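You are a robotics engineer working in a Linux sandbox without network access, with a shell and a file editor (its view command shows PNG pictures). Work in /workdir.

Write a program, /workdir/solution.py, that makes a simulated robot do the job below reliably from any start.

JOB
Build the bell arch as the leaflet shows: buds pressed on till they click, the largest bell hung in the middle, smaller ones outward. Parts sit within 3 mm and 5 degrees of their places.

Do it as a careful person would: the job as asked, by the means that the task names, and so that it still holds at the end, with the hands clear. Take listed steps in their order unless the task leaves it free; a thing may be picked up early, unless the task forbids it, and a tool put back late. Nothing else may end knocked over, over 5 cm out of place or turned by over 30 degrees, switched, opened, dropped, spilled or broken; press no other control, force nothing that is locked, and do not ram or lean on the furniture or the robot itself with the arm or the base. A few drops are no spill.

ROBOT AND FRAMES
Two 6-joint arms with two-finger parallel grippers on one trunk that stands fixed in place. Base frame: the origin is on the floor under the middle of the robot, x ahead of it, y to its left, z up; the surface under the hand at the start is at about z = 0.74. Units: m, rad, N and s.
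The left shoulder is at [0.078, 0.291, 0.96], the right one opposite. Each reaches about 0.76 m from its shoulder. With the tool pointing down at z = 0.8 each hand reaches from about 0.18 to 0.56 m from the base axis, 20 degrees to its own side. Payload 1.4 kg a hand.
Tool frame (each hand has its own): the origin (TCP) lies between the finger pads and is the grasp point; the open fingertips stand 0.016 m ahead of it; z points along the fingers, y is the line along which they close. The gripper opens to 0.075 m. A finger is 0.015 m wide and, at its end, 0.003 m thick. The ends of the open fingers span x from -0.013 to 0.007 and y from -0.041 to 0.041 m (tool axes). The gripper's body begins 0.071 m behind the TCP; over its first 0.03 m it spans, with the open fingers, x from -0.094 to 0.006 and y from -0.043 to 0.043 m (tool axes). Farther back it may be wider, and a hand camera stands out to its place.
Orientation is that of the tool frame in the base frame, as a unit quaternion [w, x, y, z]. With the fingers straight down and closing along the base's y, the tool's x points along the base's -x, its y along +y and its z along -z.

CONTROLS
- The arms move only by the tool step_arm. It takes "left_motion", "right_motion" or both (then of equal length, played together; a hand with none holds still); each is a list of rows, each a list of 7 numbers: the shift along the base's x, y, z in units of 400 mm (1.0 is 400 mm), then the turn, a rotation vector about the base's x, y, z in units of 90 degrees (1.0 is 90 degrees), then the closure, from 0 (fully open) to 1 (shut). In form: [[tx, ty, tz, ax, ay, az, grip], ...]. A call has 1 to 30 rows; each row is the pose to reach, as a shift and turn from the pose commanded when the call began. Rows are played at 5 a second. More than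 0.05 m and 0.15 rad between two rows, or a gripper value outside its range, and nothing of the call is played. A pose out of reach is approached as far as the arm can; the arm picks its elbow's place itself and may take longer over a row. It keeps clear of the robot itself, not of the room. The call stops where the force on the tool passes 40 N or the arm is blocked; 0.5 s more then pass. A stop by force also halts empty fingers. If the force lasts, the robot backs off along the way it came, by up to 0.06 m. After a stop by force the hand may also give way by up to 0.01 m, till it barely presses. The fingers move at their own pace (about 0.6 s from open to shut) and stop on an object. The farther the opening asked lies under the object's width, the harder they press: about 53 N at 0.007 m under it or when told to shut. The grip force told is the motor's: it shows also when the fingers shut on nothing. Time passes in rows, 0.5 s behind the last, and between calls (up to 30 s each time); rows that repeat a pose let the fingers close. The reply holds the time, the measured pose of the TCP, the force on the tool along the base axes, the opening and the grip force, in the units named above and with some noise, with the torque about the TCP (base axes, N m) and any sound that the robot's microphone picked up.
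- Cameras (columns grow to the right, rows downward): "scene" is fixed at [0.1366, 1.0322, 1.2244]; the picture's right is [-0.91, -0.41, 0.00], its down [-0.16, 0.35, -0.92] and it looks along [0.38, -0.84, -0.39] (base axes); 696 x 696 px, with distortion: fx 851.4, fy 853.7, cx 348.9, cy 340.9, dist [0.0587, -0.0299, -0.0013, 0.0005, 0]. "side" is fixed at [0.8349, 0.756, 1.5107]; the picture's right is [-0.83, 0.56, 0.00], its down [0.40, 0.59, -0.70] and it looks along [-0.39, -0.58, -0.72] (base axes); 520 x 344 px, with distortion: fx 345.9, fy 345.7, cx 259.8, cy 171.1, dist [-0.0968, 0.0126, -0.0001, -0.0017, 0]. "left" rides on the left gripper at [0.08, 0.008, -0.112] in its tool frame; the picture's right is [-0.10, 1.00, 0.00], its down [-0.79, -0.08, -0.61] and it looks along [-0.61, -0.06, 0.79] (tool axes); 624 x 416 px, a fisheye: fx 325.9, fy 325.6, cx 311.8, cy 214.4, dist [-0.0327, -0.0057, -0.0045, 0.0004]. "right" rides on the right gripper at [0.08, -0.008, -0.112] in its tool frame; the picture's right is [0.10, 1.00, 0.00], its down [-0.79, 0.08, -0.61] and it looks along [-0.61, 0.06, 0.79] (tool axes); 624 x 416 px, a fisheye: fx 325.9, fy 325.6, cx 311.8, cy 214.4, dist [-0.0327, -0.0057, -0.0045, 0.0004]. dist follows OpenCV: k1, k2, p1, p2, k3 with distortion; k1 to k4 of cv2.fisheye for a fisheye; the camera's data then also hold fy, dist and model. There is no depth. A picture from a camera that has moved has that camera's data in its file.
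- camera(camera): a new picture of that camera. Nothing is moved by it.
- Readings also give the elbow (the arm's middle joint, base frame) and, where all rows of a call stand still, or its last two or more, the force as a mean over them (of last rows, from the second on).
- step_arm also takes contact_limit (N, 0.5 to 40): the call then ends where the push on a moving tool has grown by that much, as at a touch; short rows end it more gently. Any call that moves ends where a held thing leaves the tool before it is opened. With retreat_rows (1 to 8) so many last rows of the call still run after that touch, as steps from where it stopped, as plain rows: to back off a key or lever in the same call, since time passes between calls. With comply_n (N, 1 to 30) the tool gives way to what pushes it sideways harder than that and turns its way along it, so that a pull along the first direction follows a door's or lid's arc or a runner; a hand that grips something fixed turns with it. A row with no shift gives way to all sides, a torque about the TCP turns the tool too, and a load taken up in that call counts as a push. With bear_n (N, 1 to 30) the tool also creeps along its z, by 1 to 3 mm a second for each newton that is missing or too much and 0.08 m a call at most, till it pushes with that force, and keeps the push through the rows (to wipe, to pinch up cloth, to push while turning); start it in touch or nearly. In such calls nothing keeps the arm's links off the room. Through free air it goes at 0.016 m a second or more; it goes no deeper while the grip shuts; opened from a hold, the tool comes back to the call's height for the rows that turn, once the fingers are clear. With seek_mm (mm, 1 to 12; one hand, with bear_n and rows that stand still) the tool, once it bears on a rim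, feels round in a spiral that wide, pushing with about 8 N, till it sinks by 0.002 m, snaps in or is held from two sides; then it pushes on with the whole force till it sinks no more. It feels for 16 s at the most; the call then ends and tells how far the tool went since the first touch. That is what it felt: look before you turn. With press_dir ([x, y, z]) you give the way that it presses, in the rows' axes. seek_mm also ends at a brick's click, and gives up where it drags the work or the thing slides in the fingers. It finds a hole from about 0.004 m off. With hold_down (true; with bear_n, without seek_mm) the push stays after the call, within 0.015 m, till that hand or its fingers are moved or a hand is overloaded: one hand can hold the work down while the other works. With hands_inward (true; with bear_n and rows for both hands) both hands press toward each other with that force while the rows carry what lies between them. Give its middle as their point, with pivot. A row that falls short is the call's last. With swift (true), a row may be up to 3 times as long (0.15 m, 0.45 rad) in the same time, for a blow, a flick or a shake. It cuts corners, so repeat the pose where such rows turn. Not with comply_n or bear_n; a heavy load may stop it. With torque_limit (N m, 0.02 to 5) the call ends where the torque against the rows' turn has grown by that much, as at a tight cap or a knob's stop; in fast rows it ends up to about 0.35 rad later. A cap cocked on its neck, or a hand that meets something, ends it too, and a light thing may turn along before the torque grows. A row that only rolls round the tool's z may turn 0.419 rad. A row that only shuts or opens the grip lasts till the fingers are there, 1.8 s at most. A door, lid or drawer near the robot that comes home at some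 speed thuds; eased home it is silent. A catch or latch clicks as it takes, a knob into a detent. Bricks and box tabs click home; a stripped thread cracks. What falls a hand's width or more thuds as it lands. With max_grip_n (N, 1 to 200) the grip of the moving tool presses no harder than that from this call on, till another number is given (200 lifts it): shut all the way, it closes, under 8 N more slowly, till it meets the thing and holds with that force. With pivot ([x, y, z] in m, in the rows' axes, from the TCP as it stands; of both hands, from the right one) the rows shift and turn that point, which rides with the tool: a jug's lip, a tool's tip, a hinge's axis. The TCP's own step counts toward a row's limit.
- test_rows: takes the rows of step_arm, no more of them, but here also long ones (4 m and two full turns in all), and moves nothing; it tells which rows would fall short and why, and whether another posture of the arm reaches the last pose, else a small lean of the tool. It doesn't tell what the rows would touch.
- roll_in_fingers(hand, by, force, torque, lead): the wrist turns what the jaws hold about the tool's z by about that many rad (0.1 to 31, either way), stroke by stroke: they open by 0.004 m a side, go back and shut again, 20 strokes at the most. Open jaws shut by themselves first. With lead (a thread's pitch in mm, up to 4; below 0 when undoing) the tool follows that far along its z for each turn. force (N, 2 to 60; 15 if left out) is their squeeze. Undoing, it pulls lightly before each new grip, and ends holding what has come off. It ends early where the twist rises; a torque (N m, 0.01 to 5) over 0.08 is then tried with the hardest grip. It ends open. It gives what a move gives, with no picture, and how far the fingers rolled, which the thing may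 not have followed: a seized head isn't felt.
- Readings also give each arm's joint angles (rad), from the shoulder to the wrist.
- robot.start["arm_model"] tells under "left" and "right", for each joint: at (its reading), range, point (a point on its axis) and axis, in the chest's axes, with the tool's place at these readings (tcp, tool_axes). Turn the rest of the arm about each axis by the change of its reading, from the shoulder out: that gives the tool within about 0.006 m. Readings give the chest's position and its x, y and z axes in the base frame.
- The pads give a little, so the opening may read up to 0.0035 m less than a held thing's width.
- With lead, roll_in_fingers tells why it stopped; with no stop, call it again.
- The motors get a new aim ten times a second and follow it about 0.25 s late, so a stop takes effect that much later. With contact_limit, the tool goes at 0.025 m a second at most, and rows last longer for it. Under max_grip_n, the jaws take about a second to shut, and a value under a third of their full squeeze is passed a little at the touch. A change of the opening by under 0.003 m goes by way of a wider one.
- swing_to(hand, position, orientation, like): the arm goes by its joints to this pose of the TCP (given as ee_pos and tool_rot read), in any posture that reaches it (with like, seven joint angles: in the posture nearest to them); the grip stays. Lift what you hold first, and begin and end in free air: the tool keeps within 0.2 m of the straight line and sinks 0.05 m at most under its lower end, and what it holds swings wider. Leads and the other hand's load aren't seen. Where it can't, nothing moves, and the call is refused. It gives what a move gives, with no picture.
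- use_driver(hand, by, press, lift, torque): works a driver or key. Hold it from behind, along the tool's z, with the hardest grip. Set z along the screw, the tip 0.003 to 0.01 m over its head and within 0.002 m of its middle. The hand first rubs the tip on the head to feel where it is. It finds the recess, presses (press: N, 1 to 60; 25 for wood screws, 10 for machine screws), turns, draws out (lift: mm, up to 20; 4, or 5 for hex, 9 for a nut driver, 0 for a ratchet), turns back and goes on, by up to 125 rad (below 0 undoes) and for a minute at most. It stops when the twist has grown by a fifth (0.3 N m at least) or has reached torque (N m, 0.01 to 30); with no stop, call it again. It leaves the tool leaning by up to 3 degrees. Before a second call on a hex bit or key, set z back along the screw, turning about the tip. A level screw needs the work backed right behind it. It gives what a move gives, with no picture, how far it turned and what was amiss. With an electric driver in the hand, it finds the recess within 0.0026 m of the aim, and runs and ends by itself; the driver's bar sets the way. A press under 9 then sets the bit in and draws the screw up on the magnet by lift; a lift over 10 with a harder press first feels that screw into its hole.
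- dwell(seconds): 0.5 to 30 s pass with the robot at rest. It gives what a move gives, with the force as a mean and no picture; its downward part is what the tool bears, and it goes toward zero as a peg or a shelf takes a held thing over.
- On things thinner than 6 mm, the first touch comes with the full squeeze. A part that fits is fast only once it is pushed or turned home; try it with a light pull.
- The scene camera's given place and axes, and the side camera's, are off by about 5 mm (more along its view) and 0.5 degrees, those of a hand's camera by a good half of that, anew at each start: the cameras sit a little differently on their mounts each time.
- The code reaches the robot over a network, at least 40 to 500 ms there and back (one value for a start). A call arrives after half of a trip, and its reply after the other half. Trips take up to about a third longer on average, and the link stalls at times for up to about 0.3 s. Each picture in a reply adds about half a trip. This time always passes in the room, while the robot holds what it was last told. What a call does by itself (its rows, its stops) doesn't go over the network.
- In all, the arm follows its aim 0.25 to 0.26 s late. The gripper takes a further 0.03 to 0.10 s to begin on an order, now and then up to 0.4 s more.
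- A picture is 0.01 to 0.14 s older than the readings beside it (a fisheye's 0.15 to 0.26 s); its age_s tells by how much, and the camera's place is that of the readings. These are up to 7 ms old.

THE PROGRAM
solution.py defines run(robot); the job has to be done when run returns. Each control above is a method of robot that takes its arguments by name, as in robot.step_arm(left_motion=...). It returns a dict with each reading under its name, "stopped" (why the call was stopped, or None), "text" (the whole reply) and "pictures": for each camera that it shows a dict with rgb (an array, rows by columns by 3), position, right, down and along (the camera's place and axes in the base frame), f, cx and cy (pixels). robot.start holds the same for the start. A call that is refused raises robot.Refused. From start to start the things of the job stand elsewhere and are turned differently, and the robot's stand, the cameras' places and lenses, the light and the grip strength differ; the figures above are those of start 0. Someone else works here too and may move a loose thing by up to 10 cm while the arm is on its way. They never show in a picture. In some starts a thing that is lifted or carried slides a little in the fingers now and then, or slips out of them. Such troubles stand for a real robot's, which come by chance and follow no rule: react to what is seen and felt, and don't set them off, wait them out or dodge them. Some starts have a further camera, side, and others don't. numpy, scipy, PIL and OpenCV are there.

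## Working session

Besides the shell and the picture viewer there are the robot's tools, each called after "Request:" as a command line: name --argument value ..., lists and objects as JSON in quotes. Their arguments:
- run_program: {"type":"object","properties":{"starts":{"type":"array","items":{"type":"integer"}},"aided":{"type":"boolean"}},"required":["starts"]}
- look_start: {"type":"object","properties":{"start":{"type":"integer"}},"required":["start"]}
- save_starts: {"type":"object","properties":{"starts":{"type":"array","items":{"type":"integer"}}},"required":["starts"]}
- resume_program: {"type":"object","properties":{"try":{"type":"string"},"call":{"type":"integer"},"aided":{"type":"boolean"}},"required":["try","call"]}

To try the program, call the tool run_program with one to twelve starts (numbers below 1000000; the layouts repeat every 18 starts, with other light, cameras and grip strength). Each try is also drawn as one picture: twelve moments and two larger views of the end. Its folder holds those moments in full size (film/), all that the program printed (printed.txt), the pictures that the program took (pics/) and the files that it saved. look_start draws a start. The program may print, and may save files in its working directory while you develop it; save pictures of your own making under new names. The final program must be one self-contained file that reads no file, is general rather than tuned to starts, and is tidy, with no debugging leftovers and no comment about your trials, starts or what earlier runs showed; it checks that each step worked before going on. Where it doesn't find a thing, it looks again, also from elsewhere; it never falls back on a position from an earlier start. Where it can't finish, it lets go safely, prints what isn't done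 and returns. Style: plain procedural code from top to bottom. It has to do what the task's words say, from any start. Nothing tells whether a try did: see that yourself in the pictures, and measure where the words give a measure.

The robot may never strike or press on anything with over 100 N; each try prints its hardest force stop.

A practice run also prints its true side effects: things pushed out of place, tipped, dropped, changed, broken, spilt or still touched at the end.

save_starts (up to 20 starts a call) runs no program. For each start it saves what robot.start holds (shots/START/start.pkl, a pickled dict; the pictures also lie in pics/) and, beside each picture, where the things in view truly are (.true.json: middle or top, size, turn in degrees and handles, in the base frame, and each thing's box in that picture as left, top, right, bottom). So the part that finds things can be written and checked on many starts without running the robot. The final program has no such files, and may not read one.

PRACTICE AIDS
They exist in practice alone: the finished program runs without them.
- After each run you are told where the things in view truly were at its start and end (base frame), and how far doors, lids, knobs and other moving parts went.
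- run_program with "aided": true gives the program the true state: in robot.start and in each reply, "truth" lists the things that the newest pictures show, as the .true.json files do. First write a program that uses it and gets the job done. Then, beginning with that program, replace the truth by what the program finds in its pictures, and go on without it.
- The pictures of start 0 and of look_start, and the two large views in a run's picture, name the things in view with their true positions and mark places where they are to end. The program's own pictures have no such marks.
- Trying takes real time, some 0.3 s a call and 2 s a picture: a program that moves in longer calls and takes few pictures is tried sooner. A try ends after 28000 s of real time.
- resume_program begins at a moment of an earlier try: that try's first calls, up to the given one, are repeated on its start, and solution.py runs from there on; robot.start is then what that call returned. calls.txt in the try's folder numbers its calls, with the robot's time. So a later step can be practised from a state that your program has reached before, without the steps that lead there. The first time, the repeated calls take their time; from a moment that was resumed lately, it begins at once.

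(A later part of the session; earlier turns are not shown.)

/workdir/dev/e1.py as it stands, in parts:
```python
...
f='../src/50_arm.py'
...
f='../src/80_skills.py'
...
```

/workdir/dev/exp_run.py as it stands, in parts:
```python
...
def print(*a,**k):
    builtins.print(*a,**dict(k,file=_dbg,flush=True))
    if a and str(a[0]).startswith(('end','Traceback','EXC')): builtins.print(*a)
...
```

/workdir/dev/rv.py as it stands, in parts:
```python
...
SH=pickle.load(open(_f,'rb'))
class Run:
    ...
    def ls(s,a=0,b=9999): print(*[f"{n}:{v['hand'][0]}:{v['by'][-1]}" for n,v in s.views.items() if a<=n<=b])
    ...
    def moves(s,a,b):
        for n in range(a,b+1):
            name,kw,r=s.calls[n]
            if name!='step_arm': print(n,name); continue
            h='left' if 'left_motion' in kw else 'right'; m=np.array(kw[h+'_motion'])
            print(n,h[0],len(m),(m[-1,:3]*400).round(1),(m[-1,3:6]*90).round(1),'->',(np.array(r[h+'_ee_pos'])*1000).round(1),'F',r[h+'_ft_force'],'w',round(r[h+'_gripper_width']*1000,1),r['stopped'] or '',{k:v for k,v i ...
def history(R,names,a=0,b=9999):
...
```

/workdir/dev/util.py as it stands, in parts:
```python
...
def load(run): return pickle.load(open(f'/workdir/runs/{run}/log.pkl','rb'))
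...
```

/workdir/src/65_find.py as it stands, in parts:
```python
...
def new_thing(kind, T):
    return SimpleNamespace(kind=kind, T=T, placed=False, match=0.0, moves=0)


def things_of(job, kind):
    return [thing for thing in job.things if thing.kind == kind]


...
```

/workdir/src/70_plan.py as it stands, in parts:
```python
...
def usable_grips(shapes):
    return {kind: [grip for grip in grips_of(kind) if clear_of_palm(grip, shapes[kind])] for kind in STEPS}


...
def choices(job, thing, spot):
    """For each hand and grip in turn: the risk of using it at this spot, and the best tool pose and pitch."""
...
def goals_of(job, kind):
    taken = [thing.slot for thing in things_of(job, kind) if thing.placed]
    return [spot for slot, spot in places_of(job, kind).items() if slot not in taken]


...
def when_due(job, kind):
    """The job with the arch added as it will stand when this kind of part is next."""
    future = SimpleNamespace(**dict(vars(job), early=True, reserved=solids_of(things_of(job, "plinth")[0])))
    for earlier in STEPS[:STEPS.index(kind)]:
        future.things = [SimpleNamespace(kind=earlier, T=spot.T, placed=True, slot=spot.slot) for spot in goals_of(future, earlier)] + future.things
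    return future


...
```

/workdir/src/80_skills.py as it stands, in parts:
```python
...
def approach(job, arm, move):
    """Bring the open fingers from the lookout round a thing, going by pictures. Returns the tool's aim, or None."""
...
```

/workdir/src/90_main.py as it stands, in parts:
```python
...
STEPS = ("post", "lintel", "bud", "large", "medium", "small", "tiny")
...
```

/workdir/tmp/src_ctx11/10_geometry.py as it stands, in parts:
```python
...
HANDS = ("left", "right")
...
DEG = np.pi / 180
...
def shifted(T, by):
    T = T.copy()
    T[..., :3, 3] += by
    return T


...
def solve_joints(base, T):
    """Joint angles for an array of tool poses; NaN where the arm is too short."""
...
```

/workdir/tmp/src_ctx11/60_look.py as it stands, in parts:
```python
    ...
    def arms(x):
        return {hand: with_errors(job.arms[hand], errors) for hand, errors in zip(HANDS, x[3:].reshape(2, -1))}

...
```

View /workdir/tmp/a.png

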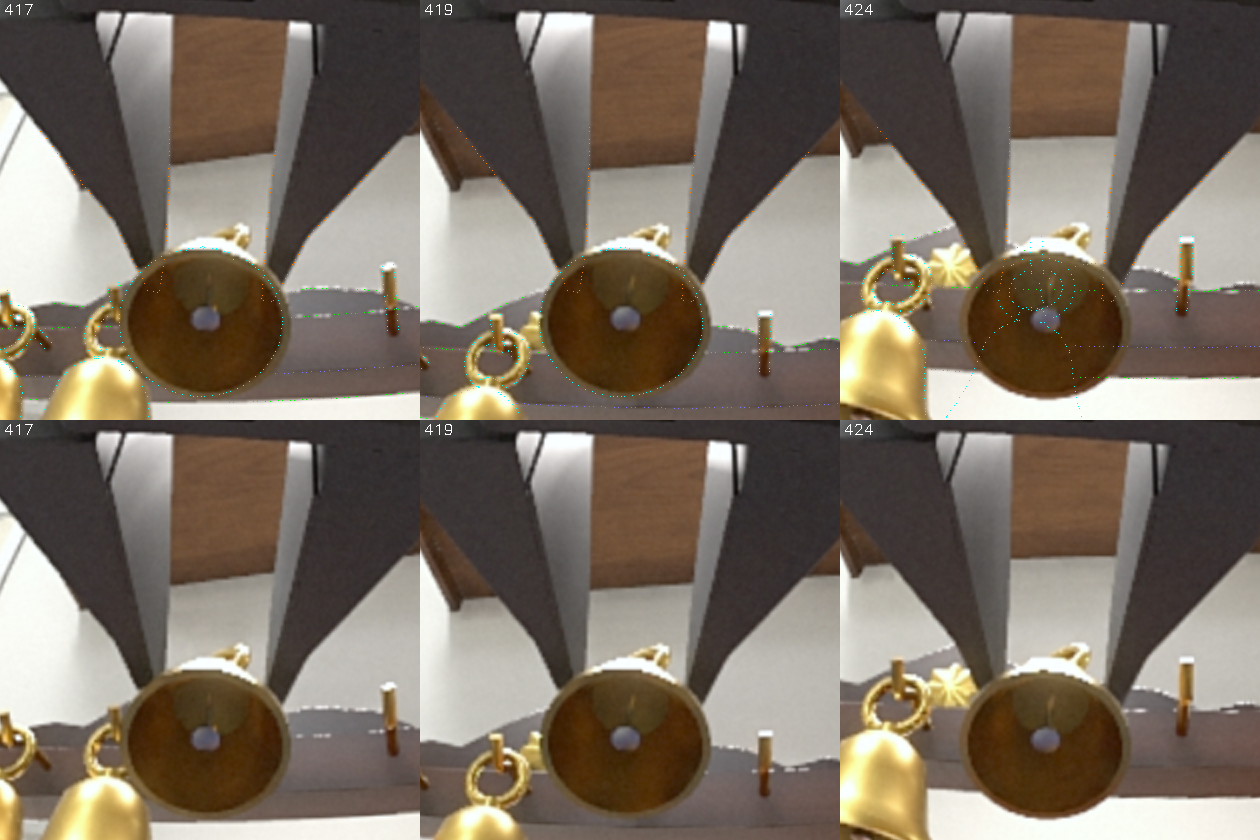

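```bash
cd /workdir && cat src/70_plan.py; grep -h -E "^#.*(large|medium|small|tiny) goal" runs/01[2568]_*/dbg.txt | awk '{print $8,$9}' | sort | uniq -c | sort -k2,2 -k3,3n | tr '\n' ';'
```

```text
# ---------------------------------------------------------------- choosing grips and places

def blocks_of(kind):
    """Boxes and cylinders (middle, half sizes; in mm) that enclose a thing."""
    if kind in BELLS:
        radius, height = BELLS[kind]
        body = height - BELL_HEAD
        return [((0, 0, 0.1 * body), (radius, 0.1 * body)), ((0, 0, 0.35 * body), (0.83 * radius, 0.15 * body)),
                ((0, 0, 0.7 * body), (0.7 * radius, 0.2 * body)), ((0, 0, height - 13), (2, 11.3, 13))]
    return {"post": [((0, 0, 10), (7, 10)), ((0, 0, 82), (14.5, 63)), ((0, 0, 162), (5, 17))],
            "bud": [((0, 0, 14), (11, 14)), ((0, 0, 34), (6, 7))],
            "plinth": [((0, 0, 6.5), (50, 195, 6.5)), ((0, 0, 24), (44, 188, 11))],
            "lintel": [((0, 0, 11), (11, 185, 11)), ((6, 0, 33), (4, 134, 11)), ((6, 0, 52), (4, 30, 11))]
            + [((-30, k * HOOK_PITCH, 12.5), (20, 2, 5)) for k in range(-3, 4)],
            "leaflet": [((20, 0, 149), (20, LEAFLET[0] / 2, 149))]}[kind]


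def solids_of(thing):
    """A thing's blocks, grown by a margin that is wider round what topples easily."""
    T = thing.T @ frame(turn(1, np.arctan2(LEAFLET[1], LEAFLET[2]))) if thing.kind == "leaflet" else thing.T
    shaky = thing.kind == "post" and not thing.placed and T[2, 2] > 0.5
    margin = 0.008 if shaky else 0.004 if thing.kind == "leaflet" else 0.0 if thing.placed or thing.kind == "plinth" else 0.002
    return [solid(T, np.array(middle) * MM, np.array(half) * MM, margin) for middle, half in blocks_of(thing.kind)]


def ground_solids(job):
    blocks = [((0, 0, -9), (FELT_HALF[0] + 5, FELT_HALF[1] + 5, 9))]
    for x, y, length, width, height in (RIB, (*CUP[:3], *CUP[2:4])):
        blocks += [((x, side * y, height / 2), (length / 2, width / 2, height / 2)) for side in (-1, 1)]
    return ([solid(job.board, np.array(middle) * MM, np.array(half) * MM) for middle, half in blocks]
            + [solid(frame(), (0.6, 0, TABLE_TOP - 0.05), (0.6, 1.5, 0.05))])


def obstacles(job, arm, *ignored):
    return fixed_solids(arm.hand) + [part for thing in others(job, *ignored) for part in solids_of(thing)]


def new_grip(name, point, widths, tilt, headings, cost, depth=9.0, force=200.0):
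    """A way to hold a thing: tool poses in its frame, all alike by the thing's symmetry."""
    R = tool_axes(np.array(headings) * DEG, tilt * DEG)
    return SimpleNamespace(name=name, tilt=tilt, widths=np.array(widths) * MM, gap=(widths[1] + 15) * MM, cost=cost, force=force,
                           point=np.array(point) * MM, poses=frame(R, (point - R @ (-1.0, 0, depth)) * MM))


def grips_of(kind):
    round_about, sideways = np.arange(0, 360, 10), [*range(-135, -35, 7), *range(44, 150, 7)]
    if kind == "post":
        return ([new_grip("pin", (0, 0, 160), (6, 13), tilt, round_about, abs(tilt - 15) / 120 + 0.3 * (tilt < -20))
                 for tilt in (-65, -58, -52, -47, -43, -30, -15, 0, 10, 20, 27, 40, 50)]
                + [new_grip("belly", (0, 0, 48), (21, 31), tilt, round_about, 0.7, 10.0) for tilt in sideways])
    if kind == "bud":
        return ([new_grip("base", (0, 0, 13.5), (17, 25), tilt, round_about, abs(tilt - 30) / 100, 9.5) for tilt in range(-20, 60, 10)]
                + [new_grip("side", (0, 0, 10), (17, 25), tilt, round_about, 0.6, 11.0) for tilt in sideways])
    if kind == "lintel":
        return ([new_grip("crest", (6.3, 0, 45), (4, 11), tilt, [heading], 0.1 + abs(tilt) / 200, 5)
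                 for heading in (90, -90) for tilt in (-15, 0, 15, 30)]
                + [new_grip("hooks", (-35, side * HOOK_PITCH / 2, 13), (43, 50), tilt, [heading], abs(tilt - best) / 100)
                   for heading, best, tilts in ((0, 35, (20, 28, 35, 42, 50, 62, 75)), (180, 10, (-65, -50, 0, 8, 16, 24)))
                   for tilt in tilts for side in (-1, 1)])
    radius, height = BELLS[kind]
    ring, body = height - RING_RADIUS - RING_WIRE, height - BELL_HEAD
    return ([new_grip("ring", (0, 0, ring), (18, 26), tilt, (0, 180), abs(tilt - 35) / 150, 7, 20.0) for tilt in range(-20, 50, 10)]
            + [new_grip("skirt", (0, 0, 0.5 * body), (1.3 * radius - 3, 2 * radius + 3), tilt, (heading, heading + 180),
                        0.55 + abs(wrap(heading, 180)) / 300, 11.5, 20.0)
               for tilt in [-28, -20, 0, 15, 30] + sideways for heading in range(0, 180, 15)])


def clear_of_palm(grip, shape):
    """Whether a thing held like this stays clear of the gripper's body."""
    points = apply(inverse(grip.poses[0]), shape["skin"])
    return (np.linalg.norm(points[:, None] - HAND_BALLS[:, :3], axis=-1) - HAND_BALLS[:, 3]).min() > 0.005


def usable_grips(shapes):
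    return {kind: [grip for grip in grips_of(kind) if clear_of_palm(grip, shapes[kind])] for kind in STEPS}


def rate(job, arm, ways, openings, solids):
    """A mark for each row of tool poses: higher with more room for the joints and the hand, -inf where it will not do."""
    q = solve_joints(arm.base, ways)
    joints = joint_room(arm, q).min(1)
    marks = 0.5 * np.minimum(joints / 0.25, 1) - 0.1 * np.abs(q[..., 4:]).sum(2).max(1) - 2 * np.maximum(STRETCHED - q[:, 0, 2], 0)
    valid, least = np.flatnonzero(joints > 0.03), np.full(len(ways), 0.012)
    for stage in range(ways.shape[1]):
        centres, radii = arm_balls(arm, q[valid, stage], openings[valid])
        above = gaps(centres, radii - 0.003 * (radii < 0.0037) + 0.006 * (radii > 0.015), ground_solids(job)) > 0.001
        valid, centres = valid[above], centres[above]
        as_read = arm_balls(SimpleNamespace(base=arm_base(arm.hand)), q[valid, stage] - arm.offsets, openings[valid])
        least[valid] = np.min([least[valid], gaps(centres, radii, solids), gaps(*as_read, fixed_solids(arm.hand)) - 0.006], 0)
        valid = valid[least[valid] > 0.001]
    marks = np.where(np.isin(np.arange(len(ways)), valid), marks + least / 0.012, -np.inf)
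    for hand, T in job.refused:
        if hand == arm.hand:
            marks -= 0.6 * (np.abs(ways[:, 0] - T)[:, :3].max(1) @ (1, 1, 1, 10) < 0.7)
    return marks


def best_of(job, marks_of, tools):
    """The best mark that either arm has for any of these tool poses, with that arm and pose."""
    options = [(marks.max(), arm, tools[np.argmax(marks)]) for arm in job.arms.values() for marks in [marks_of(arm)]]
    return max(options, key=lambda option: option[0])


def backed(T, by=0.045):
    return T @ frame(p=(0, 0, -by))


def new_spot(T, approach, pitches=(0,), pivot=(0.0, 0.0, 0.0), **more):
    """Where a thing lies or is to go, the shifts that it comes by, and how far it may be pitched about pivot when let go."""
    return SimpleNamespace(**dict(dict(T=T, approach=np.array(approach), pitches=pitches, pivot=pivot, goal=False, cost=0.0), **more))


def pitched(job, kind, spot, tools, pitch):
    """Tool poses turned about their own y through the spot's pivot; a thing set down like that keeps its height."""
    pivot = apply(spot.T, spot.pivot)
    R = rotation(tools[:, :3, 1] * pitch * DEG)
    lift = 0.0 if spot.goal else job.shapes[kind]["spots"][:, 0].max() * abs(np.sin(pitch * DEG))
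    return frame(R @ tools[:, :3, :3], pivot + lift * UP + (R @ (tools[:, :3, 3] - pivot)[..., None])[..., 0])


def in_sight(arm, tools, point):
    """The angle by which a point lies inside the picture of the hand's camera, for an array of tool poses."""
    x, y, z = ((inverse(tools) @ np.r_[point, 1])[:, :3] - arm.mount[:3, 3]).T
    return np.minimum(25 * DEG - np.abs(np.arctan2(-x, z) - 26 * DEG), 45 * DEG - np.arctan2(np.abs(y), z))


def choices(job, thing, spot):
    """For each hand and grip in turn: the risk of using it at this spot, and the best tool pose and pitch."""
    grips = job.grips[thing.kind]
    owner = np.concatenate([[k] * len(grip.poses) for k, grip in enumerate(grips)] * len(spot.pitches))
    plain = spot.T @ np.concatenate([grip.poses for grip in grips])
    tools, pitches = np.concatenate([pitched(job, thing.kind, spot, plain, pitch) for pitch in spot.pitches]), np.repeat(spot.pitches, len(plain))
    names, openings, costs = (np.array([getattr(grip, key) for grip in grips])[owner] for key in ("name", "gap", "cost"))
    found = SimpleNamespace(spot=spot, risks=np.full(2 * len(grips), np.inf), tools=np.zeros((2 * len(grips), 4, 4)), pitches=np.zeros(2 * len(grips)))
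    upright = (tools[:, 2, 2] < -0.45) & (np.abs(tools[:, 2, 1]) < 0.45)
    for first, arm in zip((0, len(grips)), job.arms.values()):
        sight = in_sight(arm, tools, apply(spot.T, spot.pivot))
        steep = unit((tools @ arm.mount)[:, :3, 3] - spot.T[:3, 3])[:, 2]
        useful = (names != "crest") & (sight > 0) if spot.goal else upright
        for name in set(names[useful]):
            some = np.flatnonzero(useful & (names == name))
            own = solids_of(SimpleNamespace(kind="lintel", T=spot.T, placed=True))[:3] if name == "hooks" else []
            ways = np.stack([tools[some], backed(tools[some])] + [shifted(tools[some], by) for by in spot.approach], 1)
            marks = rate(job, arm, ways, openings[some], obstacles(job, arm, thing) + own) - np.abs(pitches[some]) / 60 - spot.cost - costs[some]
            marks -= spot.goal * (np.maximum(0.4 - 3 * sight[some], 0) + (thing.kind == "post") * np.maximum(1.0 - 4 * steep[some], 0) + 0.2 * (name == "side"))
            order = np.argsort(marks)[np.isfinite(np.sort(marks))]
            keys = first + owner[some[order]]
            found.risks[keys], found.tools[keys], found.pitches[keys] = np.exp(-2 * marks[order]), tools[some[order]], pitches[some[order]]
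    return found


def lying_at(T):
    """The spot from which a thing is lifted: straight up, or a little toward the robot if it does not stand."""
    return new_spot(T, [0.035 * UP - 0.012 * X_AXIS * (T[2, 2] < 0.9)])


def add_rim_grips(job, bell):
    """For a lying bell that the usual grips can hardly reach: add the best pinches on its rim, a little askew if need be."""
    if choices(job, bell, lying_at(bell.T)).risks.min() < 1.5:
        return
    R = np.array([tool_axes(yaw * DEG, tilt * DEG, roll * DEG) for yaw in range(-90, 91, 4) for tilt in range(20, 62, 2) for roll in range(-35, 36, 7)])
    R, radius = R[np.abs(R[:, :, 1] @ bell.T[:3, 2]) < 0.35], BELLS[bell.kind][0]
    tools = frame(R, apply(bell.T, 0.004 * UP) + 0.002 * UP - R @ (-0.001, 0, 0.0115))
    ways = np.stack([tools, backed(tools), shifted(tools, lying_at(bell.T).approach[0])], 1)
    for arm in job.arms.values():
        marks = rate(job, arm, ways, np.full(len(R), (2 * radius + 18) * MM), obstacles(job, arm, bell)) - 2 * np.abs(R[:, :, 1] @ bell.T[:3, 2])
        slants = np.round(R[:, 2, 1] / 0.12)
        for k in {np.argmax(np.where(slants == slant, marks, -np.inf)) for slant in np.unique(slants[np.isfinite(marks)])}:
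            grip = new_grip("rim", (0, 0, 4), (1.5 * radius, 2 * radius + 3), 0, [0], 0.7, force=20.0)
            grip.poses = frame(turn(2, [0, np.pi])) @ inverse(bell.T) @ tools[k]
            job.grips[bell.kind].append(grip)


def in_socket(plinth, slot):
    return plinth @ frame(p=np.array([SOCKET_X, slot * SPAN, 35 - ENTRY["post"]]) * MM)


def places_of(job, kind):
    """The places of this kind of part in the arch, by their slots."""
    plinth = things_of(job, "plinth")[0].T
    shoulders = {post.slot: apply(post.T, SHOULDER * MM * UP) for post in things_of(job, "post") if post.placed}
    if kind == "post":
        spots = [new_spot(in_socket(plinth, slot), [0.026 * UP, 0.05 * UP], slot=slot) for slot in (-1, 1)]
    elif kind == "lintel":
        span = shoulders[1] - shoulders[-1]
        axes = np.array([unit(np.cross(span, UP)), unit(span), np.cross(unit(np.cross(span, UP)), unit(span))]).T
        spots = [new_spot(frame(axes, shoulders[-1] + span / 2), [0.047 * UP], slot=0)]
    elif kind == "bud":
        spots = [new_spot(frame(plinth[:3, :3], shoulders[slot] + BAR[1] * MM * UP), [0.027 * UP], slot=slot) for slot in (-1, 1)]
    else:
        lintel, ring = things_of(job, "lintel")[0].T, (BELLS[kind][1] - 2 * RING_WIRE) * MM * UP
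        axes, number = turn(2, yaw_of(lintel)), list(BELLS).index(kind)
        spots = [new_spot(frame(axes, apply(lintel, np.array([HOOK[2][0], slot * HOOK_PITCH, HUNG_RING]) * MM) - ring),
                          np.array([(0, 0, 5), (-4, 0, 9.5), (-17, 0, 11.4), (-25, 0, 11.4)]) * MM @ axes.T, (0, -12, 12, -24, 24, -34, 34), ring, slot=slot)
                 for slot in sorted({-number, number})]
    return {spot.slot: SimpleNamespace(**dict(vars(spot), goal=True)) for spot in spots}


def goals_of(job, kind):
    taken = [thing.slot for thing in things_of(job, kind) if thing.placed]
    return [spot for slot, spot in places_of(job, kind).items() if slot not in taken]


def resting_spots(job, thing, near):
    """Free places on the felt or the plinth to put a thing down, those in the open and close to near first."""
    kind, skin = thing.kind, job.shapes[thing.kind]["skin"]
    plinth = things_of(job, "plinth")[0]
    places = [apply(job.board, (x, y, 0)) for x in np.arange(-0.12, 0.13, 0.04) for y in np.arange(-0.39, 0.4, 0.06)]
    places += [apply(plinth.T, (x, y, 0.035)) for x in (-0.022, 0.0) for y in (-0.1, -0.05, 0, 0.05, 0.1) if not job.reserved]
    if kind == "lintel":
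        turns = [turn(2, yaw_of(plinth.T) + (yaw + flip) * DEG) for yaw in (0, 22, -22) for flip in (0, 180)]
    else:
        standing = range(0, 180, 30) if kind in BELLS else [0]
        lying = turn(1, (105 if kind in BELLS else 90) * DEG)
        rolled = turn(2, np.arctan2(thing.T[2, 1], -thing.T[2, 0]) * (kind in BELLS and thing.T[2, 2] < 0.5))
        turns = [turn(2, yaw * DEG) for yaw in standing] + [turn(2, yaw * DEG) @ lying @ rolled for yaw in range(0, 360, 30)]
    tipped = np.array([0, -0.4, 0.4, -0.75, 0.75, -1, 1]) * STEADY_TILT.get(kind, 0)
    around = [part for other in others(job, thing, plinth) for part in solids_of(other)] + fixed_solids("left") + job.reserved
    room = gaps(np.array(places)[:, None] + 0.02 * UP, 0.0, around + solids_of(plinth), 0.08)
    for k in np.argsort(np.linalg.norm((places - near)[:, :2], axis=1) - 3 * room):
        place = places[k]
        solids = around + ground_solids(job)[1:-1] + solids_of(plinth) * bool(place[2] < FELT_TOP + 0.01)
        for R in turns:
            T = frame(R, place - R @ (MIDDLE[kind] * MM * UP) * [1, 1, 0] - (skin @ R[2]).min() * UP)
            points, stands = apply(T, skin), R[2, 2] > 0.9
            low = points[(points[:, 2] < place[2] + 0.002) & (np.linalg.norm(points - place, axis=1) < 0.07)]
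            level = np.all(np.abs(ground_height(job, low) - place[2]) < 0.005) and np.all(on_board(job, low, -0.012 if stands else -0.04))
            raised = points + np.maximum(place[2] + 0.008 - points[:, 2:], 0) * UP
            if level and (stands or place[2] < FELT_TOP + 0.01) and gaps(raised[None], 0.0, solids)[0] > 0.006:
                yield new_spot(shifted(T, 0.001 * UP), [0.025 * UP], np.unique(tipped * stands), cost=0.7 * (kind == "post") if stands else 0.2)


def safest_move(job, thing, take, goals, stops):
    """The first pick and place of the least risky way to a goal. stops lists the choices to leave and to retake at each resting place."""
    leaves = goals + [leave for leave, _ in stops]
    risks = np.array([leave.risks + 0.1 * np.linalg.norm((leave.spot.T - thing.T)[:3, 3]) for leave in leaves])
    retakes = np.array([retake.risks + 0.04 + 0.05 * thing.moves for _, retake in stops]).reshape(-1, risks.shape[1])
    after = np.r_[np.zeros(len(goals)), np.full(len(stops), np.inf)]
    for _ in range(4):
        after[len(goals):] = (retakes + (risks + after[:, None]).min(0)).min(1)
    total = take.risks + risks + after[:, None] + 100 * job.early * (after[:, None] == 0)
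    place, key = np.unravel_index(np.argmin(total), total.shape)
    hand, number = divmod(key, len(job.grips[thing.kind]))
    return SimpleNamespace(thing=thing, hand=HANDS[hand], grip=job.grips[thing.kind][number], take=take.tools[key], spot=leaves[place].spot,
                           leave=leaves[place].tools[key], pitch=leaves[place].pitches[key], risk=total[place, key])


def plan_route(job, thing, take, goals):
    """Weigh more and more resting places till a way is safe enough. Returns its first move, or None."""
    stops, move = [], safest_move(job, thing, take, goals, [])
    for spot in resting_spots(job, thing, 0.6 * goals[0].spot.T[:3, 3] + 0.4 * thing.T[:3, 3]):
        if move.risk < 0.45 + 0.005 * len(stops) or len(stops) > 500 or np.isinf(take.risks.min()):
            break
        stops.append((choices(job, thing, spot), choices(job, thing, lying_at(spot.T))))
        move = safest_move(job, thing, take, goals, stops)
    return move if move.risk < 100 else None


def plan_move(job, kind):
    """The next pick and place on the way of a part of this kind into the arch, or None."""
    options = [(thing, choices(job, thing, lying_at(thing.T)), [choices(job, thing, spot) for spot in goals_of(job, kind)])
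               for thing in things_of(job, kind) if not thing.placed]
    options.sort(key=lambda option: safest_move(job, *option, []).risk)
    return next(filter(None, (plan_route(job, *option) for option in options)), None)


def when_due(job, kind):
    """The job with the arch added as it will stand when this kind of part is next."""
    future = SimpleNamespace(**dict(vars(job), early=True, reserved=solids_of(things_of(job, "plinth")[0])))
    for earlier in STEPS[:STEPS.index(kind)]:
        future.things = [SimpleNamespace(kind=earlier, T=spot.T, placed=True, slot=spot.slot) for spot in goals_of(future, earlier)] + future.things
    return future


def plan_fetch(job):
    """A move that brings out early a part that the arch would shut in, or None."""
    for thing in (thing for thing in job.things if thing.kind in STEPS[2:] and not thing.placed and thing.moves < 2):
        future = when_due(job, thing.kind)
        take, later = (choices(world, thing, lying_at(thing.T)) for world in (job, future))
        if later.risks.min() > take.risks.min() + 0.25:
            move = plan_route(future, thing, take, [choices(future, thing, spot) for spot in goals_of(future, thing.kind)])
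            if move:
                return move
    return None
      5 ring -10;      5 ring 10;     61 ring 20;    181 ring 30;     80 ring 40;      1 skirt 79;      1 skirt 86;      3 skirt 93;      1 skirt 107;      1 skirt 114;      3 skirt 121;      1 skirt 128;
```

```bash
cd /workdir/dev && python - <<'EOF'
from rv import *
R=Run('018_start104'); R.ls(754,790); R.moves(764,776); R.moves(160,170)
R=Run('018_start88'); R.ls(228,250); R.moves(231,243); history(R,['bud'],228,275)
EOF
grep -A8 "^#230" ../runs/018_start88/dbg.txt;  grep -B4 -A8 "^#15[0-9].*tow" ../runs/018_start104/dbg.txt
```

```text
754:r:set_down 757:l:approach 759:l:approach 767:l:do_move 774:l:line_up 778:l:set_down 783:l:set_down 785:l:look_at 787:l:approach
764 l 2 [ 0. -0.  0.] [-0. -0. -0.] -> [ 382.5 -100.8  795.3] F [-3.4, 4.0, 1.6] w 21.3  {'stops so far': '1, the hardest at 40 N'} {'max_grip_n': 20.0}
765 l 2 [-0.  0. -0.] [ 0.  0. -0.] -> [ 382.6 -100.8  795.3] F [-4.5, 3.0, 1.6] w 21.3  {'stops so far': '1, the hardest at 40 N'} {'max_grip_n': 20.0}
766 l 6 [ 7.1 -6.3 70.7] [-2.2 -2.4 -1.4] -> [ 383.7 -100.2  832.7] F [0.0, -0.2, -3.7] w 21.3  {'stops so far': '1, the hardest at 40 N'} 
767 camera
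768 l 30 [ 63.5 349.2 214.9] [15.6 -7.5 13.9] -> [ 453.9  241.6 1074.2] F [-5.7, 1.4, -3.9] w 21.3  {'stops so far': '1, the hardest at 40 N'} 
769 l 19 [  55.7 -215.7 -141.8] [-16.9   6.9  16.7] -> [514.8  37.9 937.8] F [-5.5, 4.3, -2.5] w 21.3  {'stops so far': '1, the hardest at 40 N'} 
770 l 6 [ 5.5 -5.5  4.4] [-1.6 -1.5 -0.2] -> [516.7  34.2 933.1] F [1.3, -0.7, -0.1] w 21.3  {'stops so far': '1, the hardest at 40 N'} 
771 l 6 [-4.7 11.3  8.7] [ 3.   0.  -0.8] -> [513.5  38.2 930.1] F [1.3, 0.0, -1.5] w 21.3  {'stops so far': '1, the hardest at 40 N'} 
772 l 6 [-0.6  0.4  3.1] [-0.1 -0.1 -0. ] -> [512.8  38.3 950.8] F [-4.0, 3.4, -1.2] w 21.3  {'stops so far': '1, the hardest at 40 N'} 
773 l 6 [  2.5  -2.8 -17.1] [-0.2  0.7  1.6] -> [512.5  38.3 928. ] F [4.0, -1.7, 0.2] w 21.3  {'stops so far': '1, the hardest at 40 N'} 
774 camera
775 l 2 [ 0.  -0.   0.1] [-0. -0. -0.] -> [512.2  38.6 925.3] F [-1.3, 2.1, -2.1] w 21.3  {'stops so far': '1, the hardest at 40 N'} 
776 l 30 [-170.3  -21.2  -14.6] [  7.1   3.6 -45. ] -> [343.4  13.5 924.4] F [0.9, 1.4, 2.3] w 21.3  {'stops so far': '1, the hardest at 40 N'} 
160 l 3 [-17.3   8.1  -7.8] [-0.9 -1.4  4.2] -> [474.  347.3 809.6] F [6.0, -0.6, -7.4] w 14.1   
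161 l 3 [-13.2   3.7  -1.6] [ 0.1 -0.   2.5] -> [463.2 347.4 809. ] F [6.0, -1.1, -7.6] w 14.1   
162 l 3 [-11.9   5.5   0.7] [ 0.4 -0.1  2.5] -> [451.2 348.4 810.3] F [6.0, -1.9, -7.2] w 14.1   
163 l 3 [ -7.5   4.7 -27.5] [ 0.6  5.4 -0.5] -> [449.5 350.2 805.8] F [-6.0, -4.5, -0.3] w 14.1   
164 l 3 [14.5 -9.6 22.6] [ 1.3 -3.4 -2. ] -> [453.2 348.4 810. ] F [-1.5, 0.2, -5.9] w 14.1   
165 l 5 [-21.8  -7.4 -45.2] [-1.9  4.5 -1. ] -> [452.4 347.6 805.7] F [-1.2, -0.2, 2.0] w 14.1 stopped in row 3 (left hand): the force on the tool passed its limit at 40 N (the readings are from after the stop); the commanded pose is now the measured one {'stops so far': '1, the hardest at 40 N', 'stopped in row 3 (left hand)': 'the force on the tool passed its limit at 40 N (the readings are from after the stop); the commanded pose is now the measured one'} 
166 l 2 [-0. -0. -0.] [-0.  0. -0.] -> [452.3 349.3 805.8] F [0.1, 0.5, -0.1] w 20.1  {'stops so far': '1, the hardest at 40 N'} {'max_grip_n': 200}
167 l 5 [-30.7   1.   41.2] [-0.   0.2 -0.4] -> [430.1 350.1 846.4] F [4.4, -0.9, -1.2] w 20.1  {'stops so far': '1, the hardest at 40 N'} 
168 camera
169 l 9 [  12.5 -194.3   98.8] [-1.  18.5 -2.1] -> [433.9 155.3 949.7] F [-4.7, 3.0, -2.0] w 74.9  {'stops so far': '1, the hardest at 40 N'} 
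170 camera
230:l:check_goal 233:r:approach 235:r:approach 241:r:do_move 244:r:set_down 249:r:set_down
231 l 24 [-201.6  387.9   16.8] [ 12.2  15.2 136.3] -> [ 222.6  491.8 1019.3] F [3.8, 1.7, 3.3] w 32.9   
232 r 22 [ 136.4  375.6 -197.9] [-16.6 -39.6 106.1] -> [ 356.8 -120.4  828. ] F [1.3, -1.3, 2.8] w 40.0   
233 camera
234 r 6 [ 29.2  31.2 -28.5] [ 2.1 -0.5 -0.4] -> [377.5 -96.8 792.5] F [-2.0, -3.8, 2.7] w 40.0   
235 camera
236 r 3 [  2.8   8.4 -16.2] [-2.2  2.   3.2] -> [387.3 -85.7 783.3] F [-2.8, -2.2, 1.4] w 40.0   
237 r 3 [14.5  6.8 -1.5] [ 1.3 -1.6 -2.3] -> [391.6 -83.9 782.4] F [2.0, -0.2, 0.9] w 40.0 stopped in row 3 (right hand): the force on the tool passed its limit at 40 N (the readings are from after the stop); the commanded pose is now the measured one {'stops so far': '1, the hardest at 40 N', 'stopped in row 3 (right hand)': 'the force on the tool passed its limit at 40 N (the readings are from after the stop); the commanded pose is now the measured one'} 
238 r 2 [-0. -0. -0.] [-0.  0.  0.] -> [391.5 -84.  782.3] F [1.0, -0.3, 1.4] w 20.4  {'stops so far': '1, the hardest at 40 N'} {'max_grip_n': 200.0}
239 r 2 [-0. -0. -0.] [-0.  0.  0.] -> [391.5 -84.  782.3] F [0.7, 0.3, -0.8] w 20.4  {'stops so far': '1, the hardest at 40 N'} {'max_grip_n': 200.0}
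240 r 6 [-16.6  -1.6  37.7] [-0.2  0.4 -0.6] -> [376.6 -85.3 817.3] F [3.0, 1.1, -3.7] w 20.4  {'stops so far': '1, the hardest at 40 N'} 
241 camera
242 r 30 [ 52.    5.  -26.2] [ 29.7  88.8 -82.3] -> [424.6 -83.  793.5] F [-6.0, -0.3, 0.2] w 20.4  {'stops so far': '1, the hardest at 40 N'} 
243 r 10 [ 26.1 -12.5   3.6] [ -0.9  26.2 -22.7] -> [448.8 -95.3 797.2] F [-7.6, 0.6, 0.9] w 20.4  {'stops so far': '1, the hardest at 40 N'} 
230 rass bud [398, -90, 768] 144.0 95 | 230 rass bud [412, 83, 961] -141.0 0 | 241 rass bud [383, -92, 802] 142.0 95 | 244 rass bud [445, -83, 798] 50.0 10 | 249 rass bud [447, -83, 778] 50.0 0 | 
#230 t433 r967 bud rest right side -44 p-7.2 m1.1 from [402. -84. 772.]
  reach [ 3.9  3.7 -6.1] [ 2.  -0.2  0.9]
  take [ 3.9  3.7 -6.1] 20.4 0.43
#249 t489 r1030 bud goal 1 left base 30 p0.0 m0.2 from [443. -82. 776.]
  take [-0.9  0.3 -0.8] 21.1 0.7
  failed 0.0 []
  LOSE #267-272 bud [453. -87. 821.] [448. -82. 775.]
#274 t534 r1082 bud goal 1 left base 30 p0.0 m0.2 from [448. -82. 775.]
  take [-1.4  1.4 -1.4] 20.7 0.74
```

Request:
look_start --start 2

```text
clock: 0.0
left_ee_pos: [0.2438, 0.4894, 0.9814]
left_tool_rot: [-0.004, -0.006, 1.0, 0.001]
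left_ft_force: [0.7, -0.5, 0.3]
left_torque: [-0.03, -0.01, 0.01]
left_gripper_width: 0.0751
left_gripper_force: 0.0
left_joint angles: [-0.689, 0.098, 0.0, 1.717, 1.332, 1.578, -0.677]
left_elbow: [0.0949, 0.3291, 1.2229]
right_ee_pos: [0.2566, -0.088, 1.0096]
right_tool_rot: [-0.003, -0.009, 1.0, 0.005]
right_ft_force: [0.5, 0.1, -0.7]
right_torque: [0.03, 0.03, 0.01]
right_gripper_width: 0.0751
right_gripper_force: 0.0
right_joint angles: [0.717, 0.19, 0.0, 1.501, 1.449, 1.559, 0.702]
right_elbow: [0.1131, -0.2538, 1.2189]
chest position: [0.0001, 0.0001, 0.9601]
chest axes: [[1.0, 0.0004, 0.0], [-0.0004, 1.0, 0.0], [0.0, 0.0, 1.0]]
pictures: runs/019_start2/pics/000_scene.png, runs/019_start2/pics/000_right.png, runs/019_start2/pics/000_left.png, runs/019_start2/pics/000_side.png
```

```bash
cd /workdir/dev && python t75.py 018_start104:768:775 | cut -c1-200; sed -n 1,58p ../src/85_plinth.py; ls ../start0/pics ../shots | head -30
```

```text
018_start104:768:775
768 30 read [ 16.3  66.6  70.5] dcmd [ 36.8 -31.6   2.3  25.8   6.8] dread [ 36.7 -34.8   2.1  25.7   6.2] lag [ 0.6  1.2 -1.1  1.1  1.1]
769 19 read [ 59.2  25.1  77.4] dcmd [-16.8  44.3 -43.8   7.8  -5.4] dread [-15.8  42.9 -41.5   6.9  -3.4] lag [-0.4  2.6 -3.4  2.  -0.9]
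770 6 read [ 60.7  23.3  77.6] dcmd [-0.  -0.6  0.5 -2.  -0.6] dread [-0.   1.5 -1.8  0.2 -0.6] lag [-0.4  0.5 -1.2 -0.2 -0.9]
771 6 read [ 60.6  24.1  78.2] dcmd [-0.   0.1 -2.5  3.7  2.1] dread [-0.  -0.1  0.7  0.7  0.6] lag [-0.4  0.7 -4.4  2.8  0.6]
772 6 read [ 60.2  20.   80.9] dcmd [ 0.   0.1 -0.9  0.7 -0. ] dread [-0.  -0.4 -4.1  2.7 -0. ] lag [-0.4  1.2 -1.2  0.9  0.7]
773 6 read [ 61.1  23.5  78.8] dcmd [ 0.  -0.   4.1 -3.2 -0. ] dread [-0.   0.9  3.5 -2.2  0.1] lag [-0.3  0.3 -0.6 -0.2  0.5]
774 believed lag [-0.4 -0.9  0.6 -1.1  0.7]
775 2 read [ 60.9  24.4  78.3] dcmd [ 0.  0. -0.  0. -0.] dread [ 0.  -0.2  0.9 -0.5 -0. ] lag [-0.3  0.4 -1.6  0.3  0.5]


# ---------------------------------------------------------------- bringing the plinth within reach
# The plinth is too wide for the fingers. It is pinched by the wall of a socket, and that end is lifted a little and drawn along.

WALL_GAP, TOW_LIFT, TOW_STROKE = 0.031, 0.01, 0.07


def socket_mouth(slot):
    return np.array([SOCKET_X, slot * SPAN, 35]) * MM


def lies_flat(job, T):
    return T[2, 2] > np.cos(3 * DEG) and all(on_board(job, apply(T, socket_mouth(slot)), -0.015) for slot in (-1, 1))


def laid_flat(T):
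    return flat_frame(*T[:2, 3], FELT_TOP, yaw_of(T))


def can_build(job):
    """Whether the plinth lies flat on the board and the hands can reach all places of the arch."""
    plinth = things_of(job, "plinth")[0]
    bare = SimpleNamespace(**dict(vars(job), things=[plinth] + things_of(job, "leaflet")))
    return lies_flat(job, plinth.T) and all(choices(future, new_thing(kind, None), spot).risks.min() < 0.8
                                            for kind in STEPS for future in [when_due(bare, kind)] for spot in goals_of(future, kind))


def towed(job, T, slot, by):
    """The plinth's pose when a socket is drawn by so much. It trails like a cart, more sharply while it overhangs the board."""
    axle = 0.34 if on_board(job, apply(T, socket_mouth(-slot)), 0.03) else 0.22
    for _ in range(10):
        T = nudged(T, np.r_[by, 0, 0, -slot * (by @ T[:3, 0]) / axle] / 10, socket_mouth(slot))
    return T


def wall_pinches(slot):
    """Tool poses, in the plinth's frame, with the corner of one fingertip deep in a socket and the other finger outside."""
    poses = []
    for outward, headings in ((slot * Y_AXIS, (0, np.pi)), (X_AXIS, (np.pi / 2, -np.pi / 2))):
        for heading, tilt in ((heading, tilt * DEG) for heading in headings for tilt in range(16, 53, 6)):
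            R, sunk = tool_axes(heading, tilt), 0.007 * turn(2, heading) @ (np.cos(2 * tilt), 0, np.sin(2 * tilt))
            poses.append(frame(R, socket_mouth(slot) + (WALL_GAP / 2 - 0.001) * outward - sunk - R @ (0.0065, 0, 0.016)))
    return np.array(poses)


def best_hitch(job, T, slot, by, solids):
    """The mark, arm and tool pose that are best for drawing a socket by so much."""
    local = wall_pinches(slot)
    tools, ends = T @ local, towed(job, T, slot, by) @ local
    ways = np.stack([tools, backed(tools), ends, backed(ends)], 1)
    return best_of(job, lambda arm: rate(job, arm, ways, np.full(len(local), WALL_GAP), solids) - 1.5 * np.abs(local[:, 2, 2] + 0.83), tools)


def plan_tow(job):
    """Short strokes (socket, shift, plinth's pose after) that bring the plinth behind the board's ribs.

    While one end is too far out to be reached, the other is drawn past its goal.
../shots:
0
1
10
11
12
13
14
15
16
17
2
3
4
5
6
7
8
9

../start0/pics:
000_left.json
000_left.png
000_right.json
000_right.png
000_scene.json
000_scene.png
000_side.json
000_side.png
```

View /workdir/runs/019_start2/pics/000_side.png

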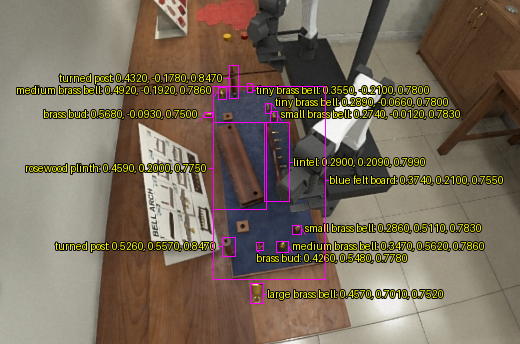

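View /workdir/runs/019_start2/pics/000_scene.png

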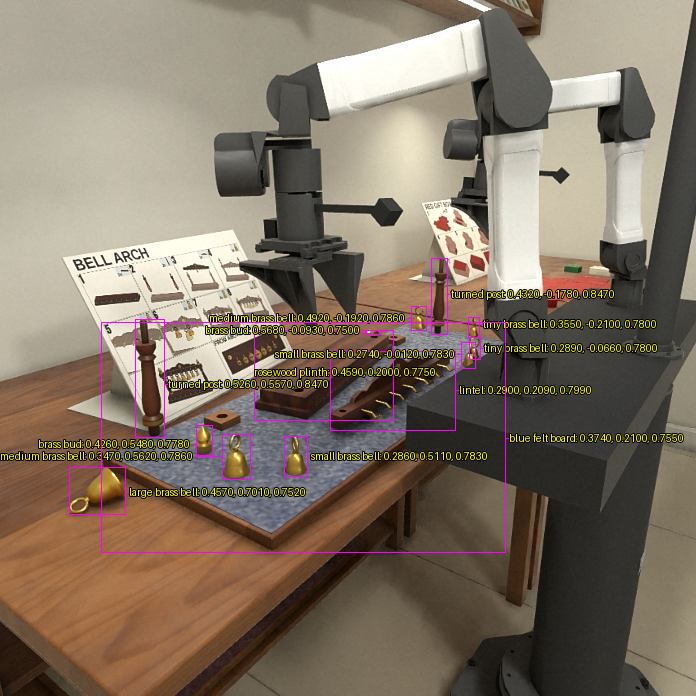

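```bash
cd /workdir/dev && cat top.py | head -30; cat t24.py; cat > t113.py <<'EOF'
from rv import *
import pickle
for run in ('018_start104','018_start92','018_start95'):
    fs=sorted(glob.glob(f'../runs/{run}/state*.pkl'),key=lambda f:int(f.split('state')[-1][:-4]))
    job=SimpleNamespace(shapes=SH,grips=usable_grips(SH),**pickle.load(open(fs[-1],'rb'))); job.refused=[]
    plinth=things_of(job,'plinth')[0]; T0=plinth.T
    for dx,dy in ((0,0),(0,.045),(0,.09),(-.02,0)):
        plinth.T=shifted(T0,(dx,dy,0)); bare=SimpleNamespace(**dict(vars(job),things=[plinth]+things_of(job,'leaflet'))); s=''
        for kind in STEPS:
            future=when_due(bare,kind)
            for spot in goals_of(future,kind):
                c=choices(future,new_thing(kind,None),spot); k=np.argmin(c.risks); arm=job.arms[HANDS[k//len(job.grips[kind])]]
                q=solve_joints(arm.base,np.array([c.tools[k],shifted(c.tools[k],spot.approach[-1])]))
                s+=f" {kind[:2]}{c.risks[k]:.2f}({q[0,2]/DEG:.0f},{q[1,2]/DEG:.0f})"
        print(run[-3:],(plinth.T[:2,3]*1000).round(),s)
EOF
python t113.py
```

```text
from rv import *
GR=usable_grips(SH)
def load_world(n):
    job=SimpleNamespace(shapes=SH,grips={k:list(v) for k,v in GR.items()},refused=[],reserved=[],early=False,lost=None,tows=0,clicks=0,lean=9); job.arms,job.board,job.things=pickle.load(open(f'../tmp/world{n}.pkl','rb'))
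    for t in job.things: vars(t).update({k:v for k,v in vars(new_thing(t.kind,t.T)).items() if k not in vars(t)})
    return job
def load_state(run,n):
    return SimpleNamespace(shapes=SH,grips={k:list(v) for k,v in GR.items()},**dict({'lost':None},**pickle.load(open(f'../runs/{run}/state{n}.pkl','rb'))))
def top(job,label='',extra=(),K=520):
    im=np.full((int(.75*K),int(1.35*K),3),(190,150,110),np.uint8)
    def px(p): p=np.atleast_2d(p); return np.c_[(.85-p[:,1])*K,(.87-p[:,0])*K].astype(np.int32)
    def poly(T,x,y,c,fill=True):
        P=px(apply(T,[(a*x,b*y,0) for a,b in((1,1),(1,-1),(-1,-1),(-1,1))])); cv2.fillPoly(im,[P],c) if fill else cv2.polylines(im,[P],True,c)
    poly(job.board,.16,.43,(90,110,170)); poly(frame(),.162,.48,(60,60,60))
    for s in(1,-1):
        poly(job.board@frame(p=(.1,s*.26,0)),.02,.02,(160,110,60)); poly(job.board@frame(p=(-.0655,s*.1,0)),.015,.005,(160,110,60))
        for r in(.535,.655): cv2.circle(im,tuple(px(np.array([.06,s*.3,0]))[0].tolist()),int(r*K),(220,220,220))
    for t in job.things:
        c={'plinth':(90,30,20),'lintel':(130,40,30),'post':(20,20,20),'leaflet':(255,255,255),'bud':(255,120,0)}.get(t.kind,(255,230,0))
        if t.kind=='plinth':
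            poly(t.T,.05,.195,c); [cv2.circle(im,tuple(px(apply(t.T,(.018,s*.165,0)))[0].tolist()),4,(0,0,0),-1) for s in(1,-1)]; continue
        for p in px(apply(t.T,SH[t.kind]['spots'][::2])): cv2.circle(im,tuple(p.tolist()),0,c)
    for T,x,y in extra: poly(T,x,y,(0,255,0),False)
    cv2.putText(im,str(label),(4,16),0,.6,(0,0,0),2); return im
if __name__=='__main__': sheet([top(load_world(int(a)),a) for a in sys.argv[1:]],'a',2,1)
from top import *
def label(m):
    g=m.grip; return f"{m.thing.kind[:2]}{'' if m.spot.goal else '~' if m.spot.T[2,2]>.9 else '_'}{m.hand[0].upper()}{g.name[0]}{g.tilt}"+(f'p{m.pitch:.0f}' if m.pitch else '')+(f'({m.risk:.1f})' if m.risk>.6 else '')
def simulate(n,job=None,until=None):
    job=job or load_world(n); out=[]; t0=time.time()
    for kind in STEPS:
        if kind==until: return job
        for it in range(12):
            if all(t.placed for t in things_of(job,kind)): break
            m=next_move(job,kind)
            if m is None:
                t=[t for t in things_of(job,kind) if not t.placed][0]; g=goals_of(job,kind)[0]
                out.append(f'{kind}:FAIL(take{np.isfinite(choices(job,t,lying_at(t.T)).risks).sum()},leave{np.isfinite(choices(job,t,g).risks).sum()})'); t.T,t.placed,t.slot=g.T,True,g.slot; continue
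            out.append(label(m)); m.thing.T=m.spot.T; m.thing.moves+=1
            if m.spot.goal: m.thing.placed,m.thing.slot=True,m.spot.slot
    print(n,f'{time.time()-t0:.0f}s',*out,flush=True)
if __name__=='__main__':
    for n in [int(a) for a in sys.argv[1:]]: simulate(n)
104 [472. 169.]  po0.06(80,68) po0.08(59,41) li0.06(73,60) bu0.11(87,81) bu0.08(65,57) la0.10(78,66) me0.28(82,71) me0.29(72,59) sm0.24(100,90) sm0.27(81,70) ti0.26(86,75) ti0.63(55,36)
104 [472. 214.]  po0.06(78,65) po0.08(71,57) li0.06(76,64) bu0.11(88,82) bu0.08(52,42) la0.10(82,71) me0.27(85,74) me0.29(78,66) sm0.23(100,91) sm0.26(88,79) ti0.27(85,74) ti0.30(64,49)
104 [472. 259.]  po0.07(74,60) po0.08(79,67) li0.06(78,66) bu0.09(83,77) bu0.08(78,71) la0.09(85,74) me0.26(86,74) me0.28(83,71) sm0.24(99,90) sm0.25(94,84) ti0.28(82,71) ti0.29(73,60)
104 [452. 169.]  po0.06(87,75) po0.08(66,51) li0.06(80,68) bu0.11(93,87) bu0.07(67,59) la0.10(85,74) me0.28(89,78) me0.29(79,68) sm0.24(105,96) sm0.27(87,77) ti0.26(92,82) ti0.31(61,45)
t92 [461. 200.]  po0.05(95,84) po0.08(62,46) li0.06(83,72) bu0.12(98,92) bu0.07(65,57) la0.10(86,76) me0.29(92,82) me0.30(79,68) sm0.25(109,100) sm0.28(84,75) ti0.27(98,89) ti0.32(56,40)
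t92 [461. 245.]  po0.06(92,81) po0.08(72,59) li0.06(85,74) bu0.11(98,92) bu0.08(72,65) la0.10(89,79) me0.28(93,83) me0.30(84,73) sm0.24(109,100) sm0.27(91,82) ti0.26(96,87) ti0.31(67,53)
t92 [461. 290.]  po0.05(87,75) po0.08(79,67) li0.06(85,75) bu0.10(92,86) bu0.08(76,70) la0.10(91,81) me0.27(93,83) me0.29(87,77) sm0.23(107,99) sm0.26(96,87) ti0.27(93,83) ti0.30(74,62)
t92 [441. 200.]  po0.05(100,89) po0.08(69,55) li0.06(89,78) bu0.12(103,97) bu0.07(73,66) la0.10(92,83) me0.29(98,89) me0.30(85,76) sm0.25(113,106) sm0.28(90,82) ti0.27(103,95) ti0.32(65,52)
t95 [549.  85.]  po0.21(83,81) po0.11(66,51) li0.06(77,66) bu0.12(52,43) bu0.16(60,52) la0.10(67,74) me0.27(56,64) me0.26(75,81) sm0.28(64,70) sm0.25(81,87) ti0.28(129,134) ti0.24(100,105)
t95 [549. 130.]  po0.20(106,104) po0.11(67,53) li0.06(84,74) bu0.13(52,43) bu0.19(69,62) la0.10(75,82) me0.26(68,74) me0.25(81,87) sm0.27(57,64) sm0.24(85,91) ti0.27(123,128) ti0.24(102,107)
t95 [549. 175.]  po0.20(100,98) po0.11(66,52) li0.05(89,79) bu0.14(59,51) bu0.19(68,61) la0.10(81,87) me0.26(76,82) me0.24(85,91) sm0.26(68,75) sm0.24(102,107) ti0.25(119,125) ti0.23(103,108)
t95 [529.  85.]  po0.13(58,40) po0.08(59,41) li0.06(83,73) bu0.11(52,42) bu0.16(69,62) la0.10(74,80) me0.27(64,71) me0.26(82,87) sm0.28(53,60) sm0.25(87,93) ti0.28(133,138) ti0.25(105,110)
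```

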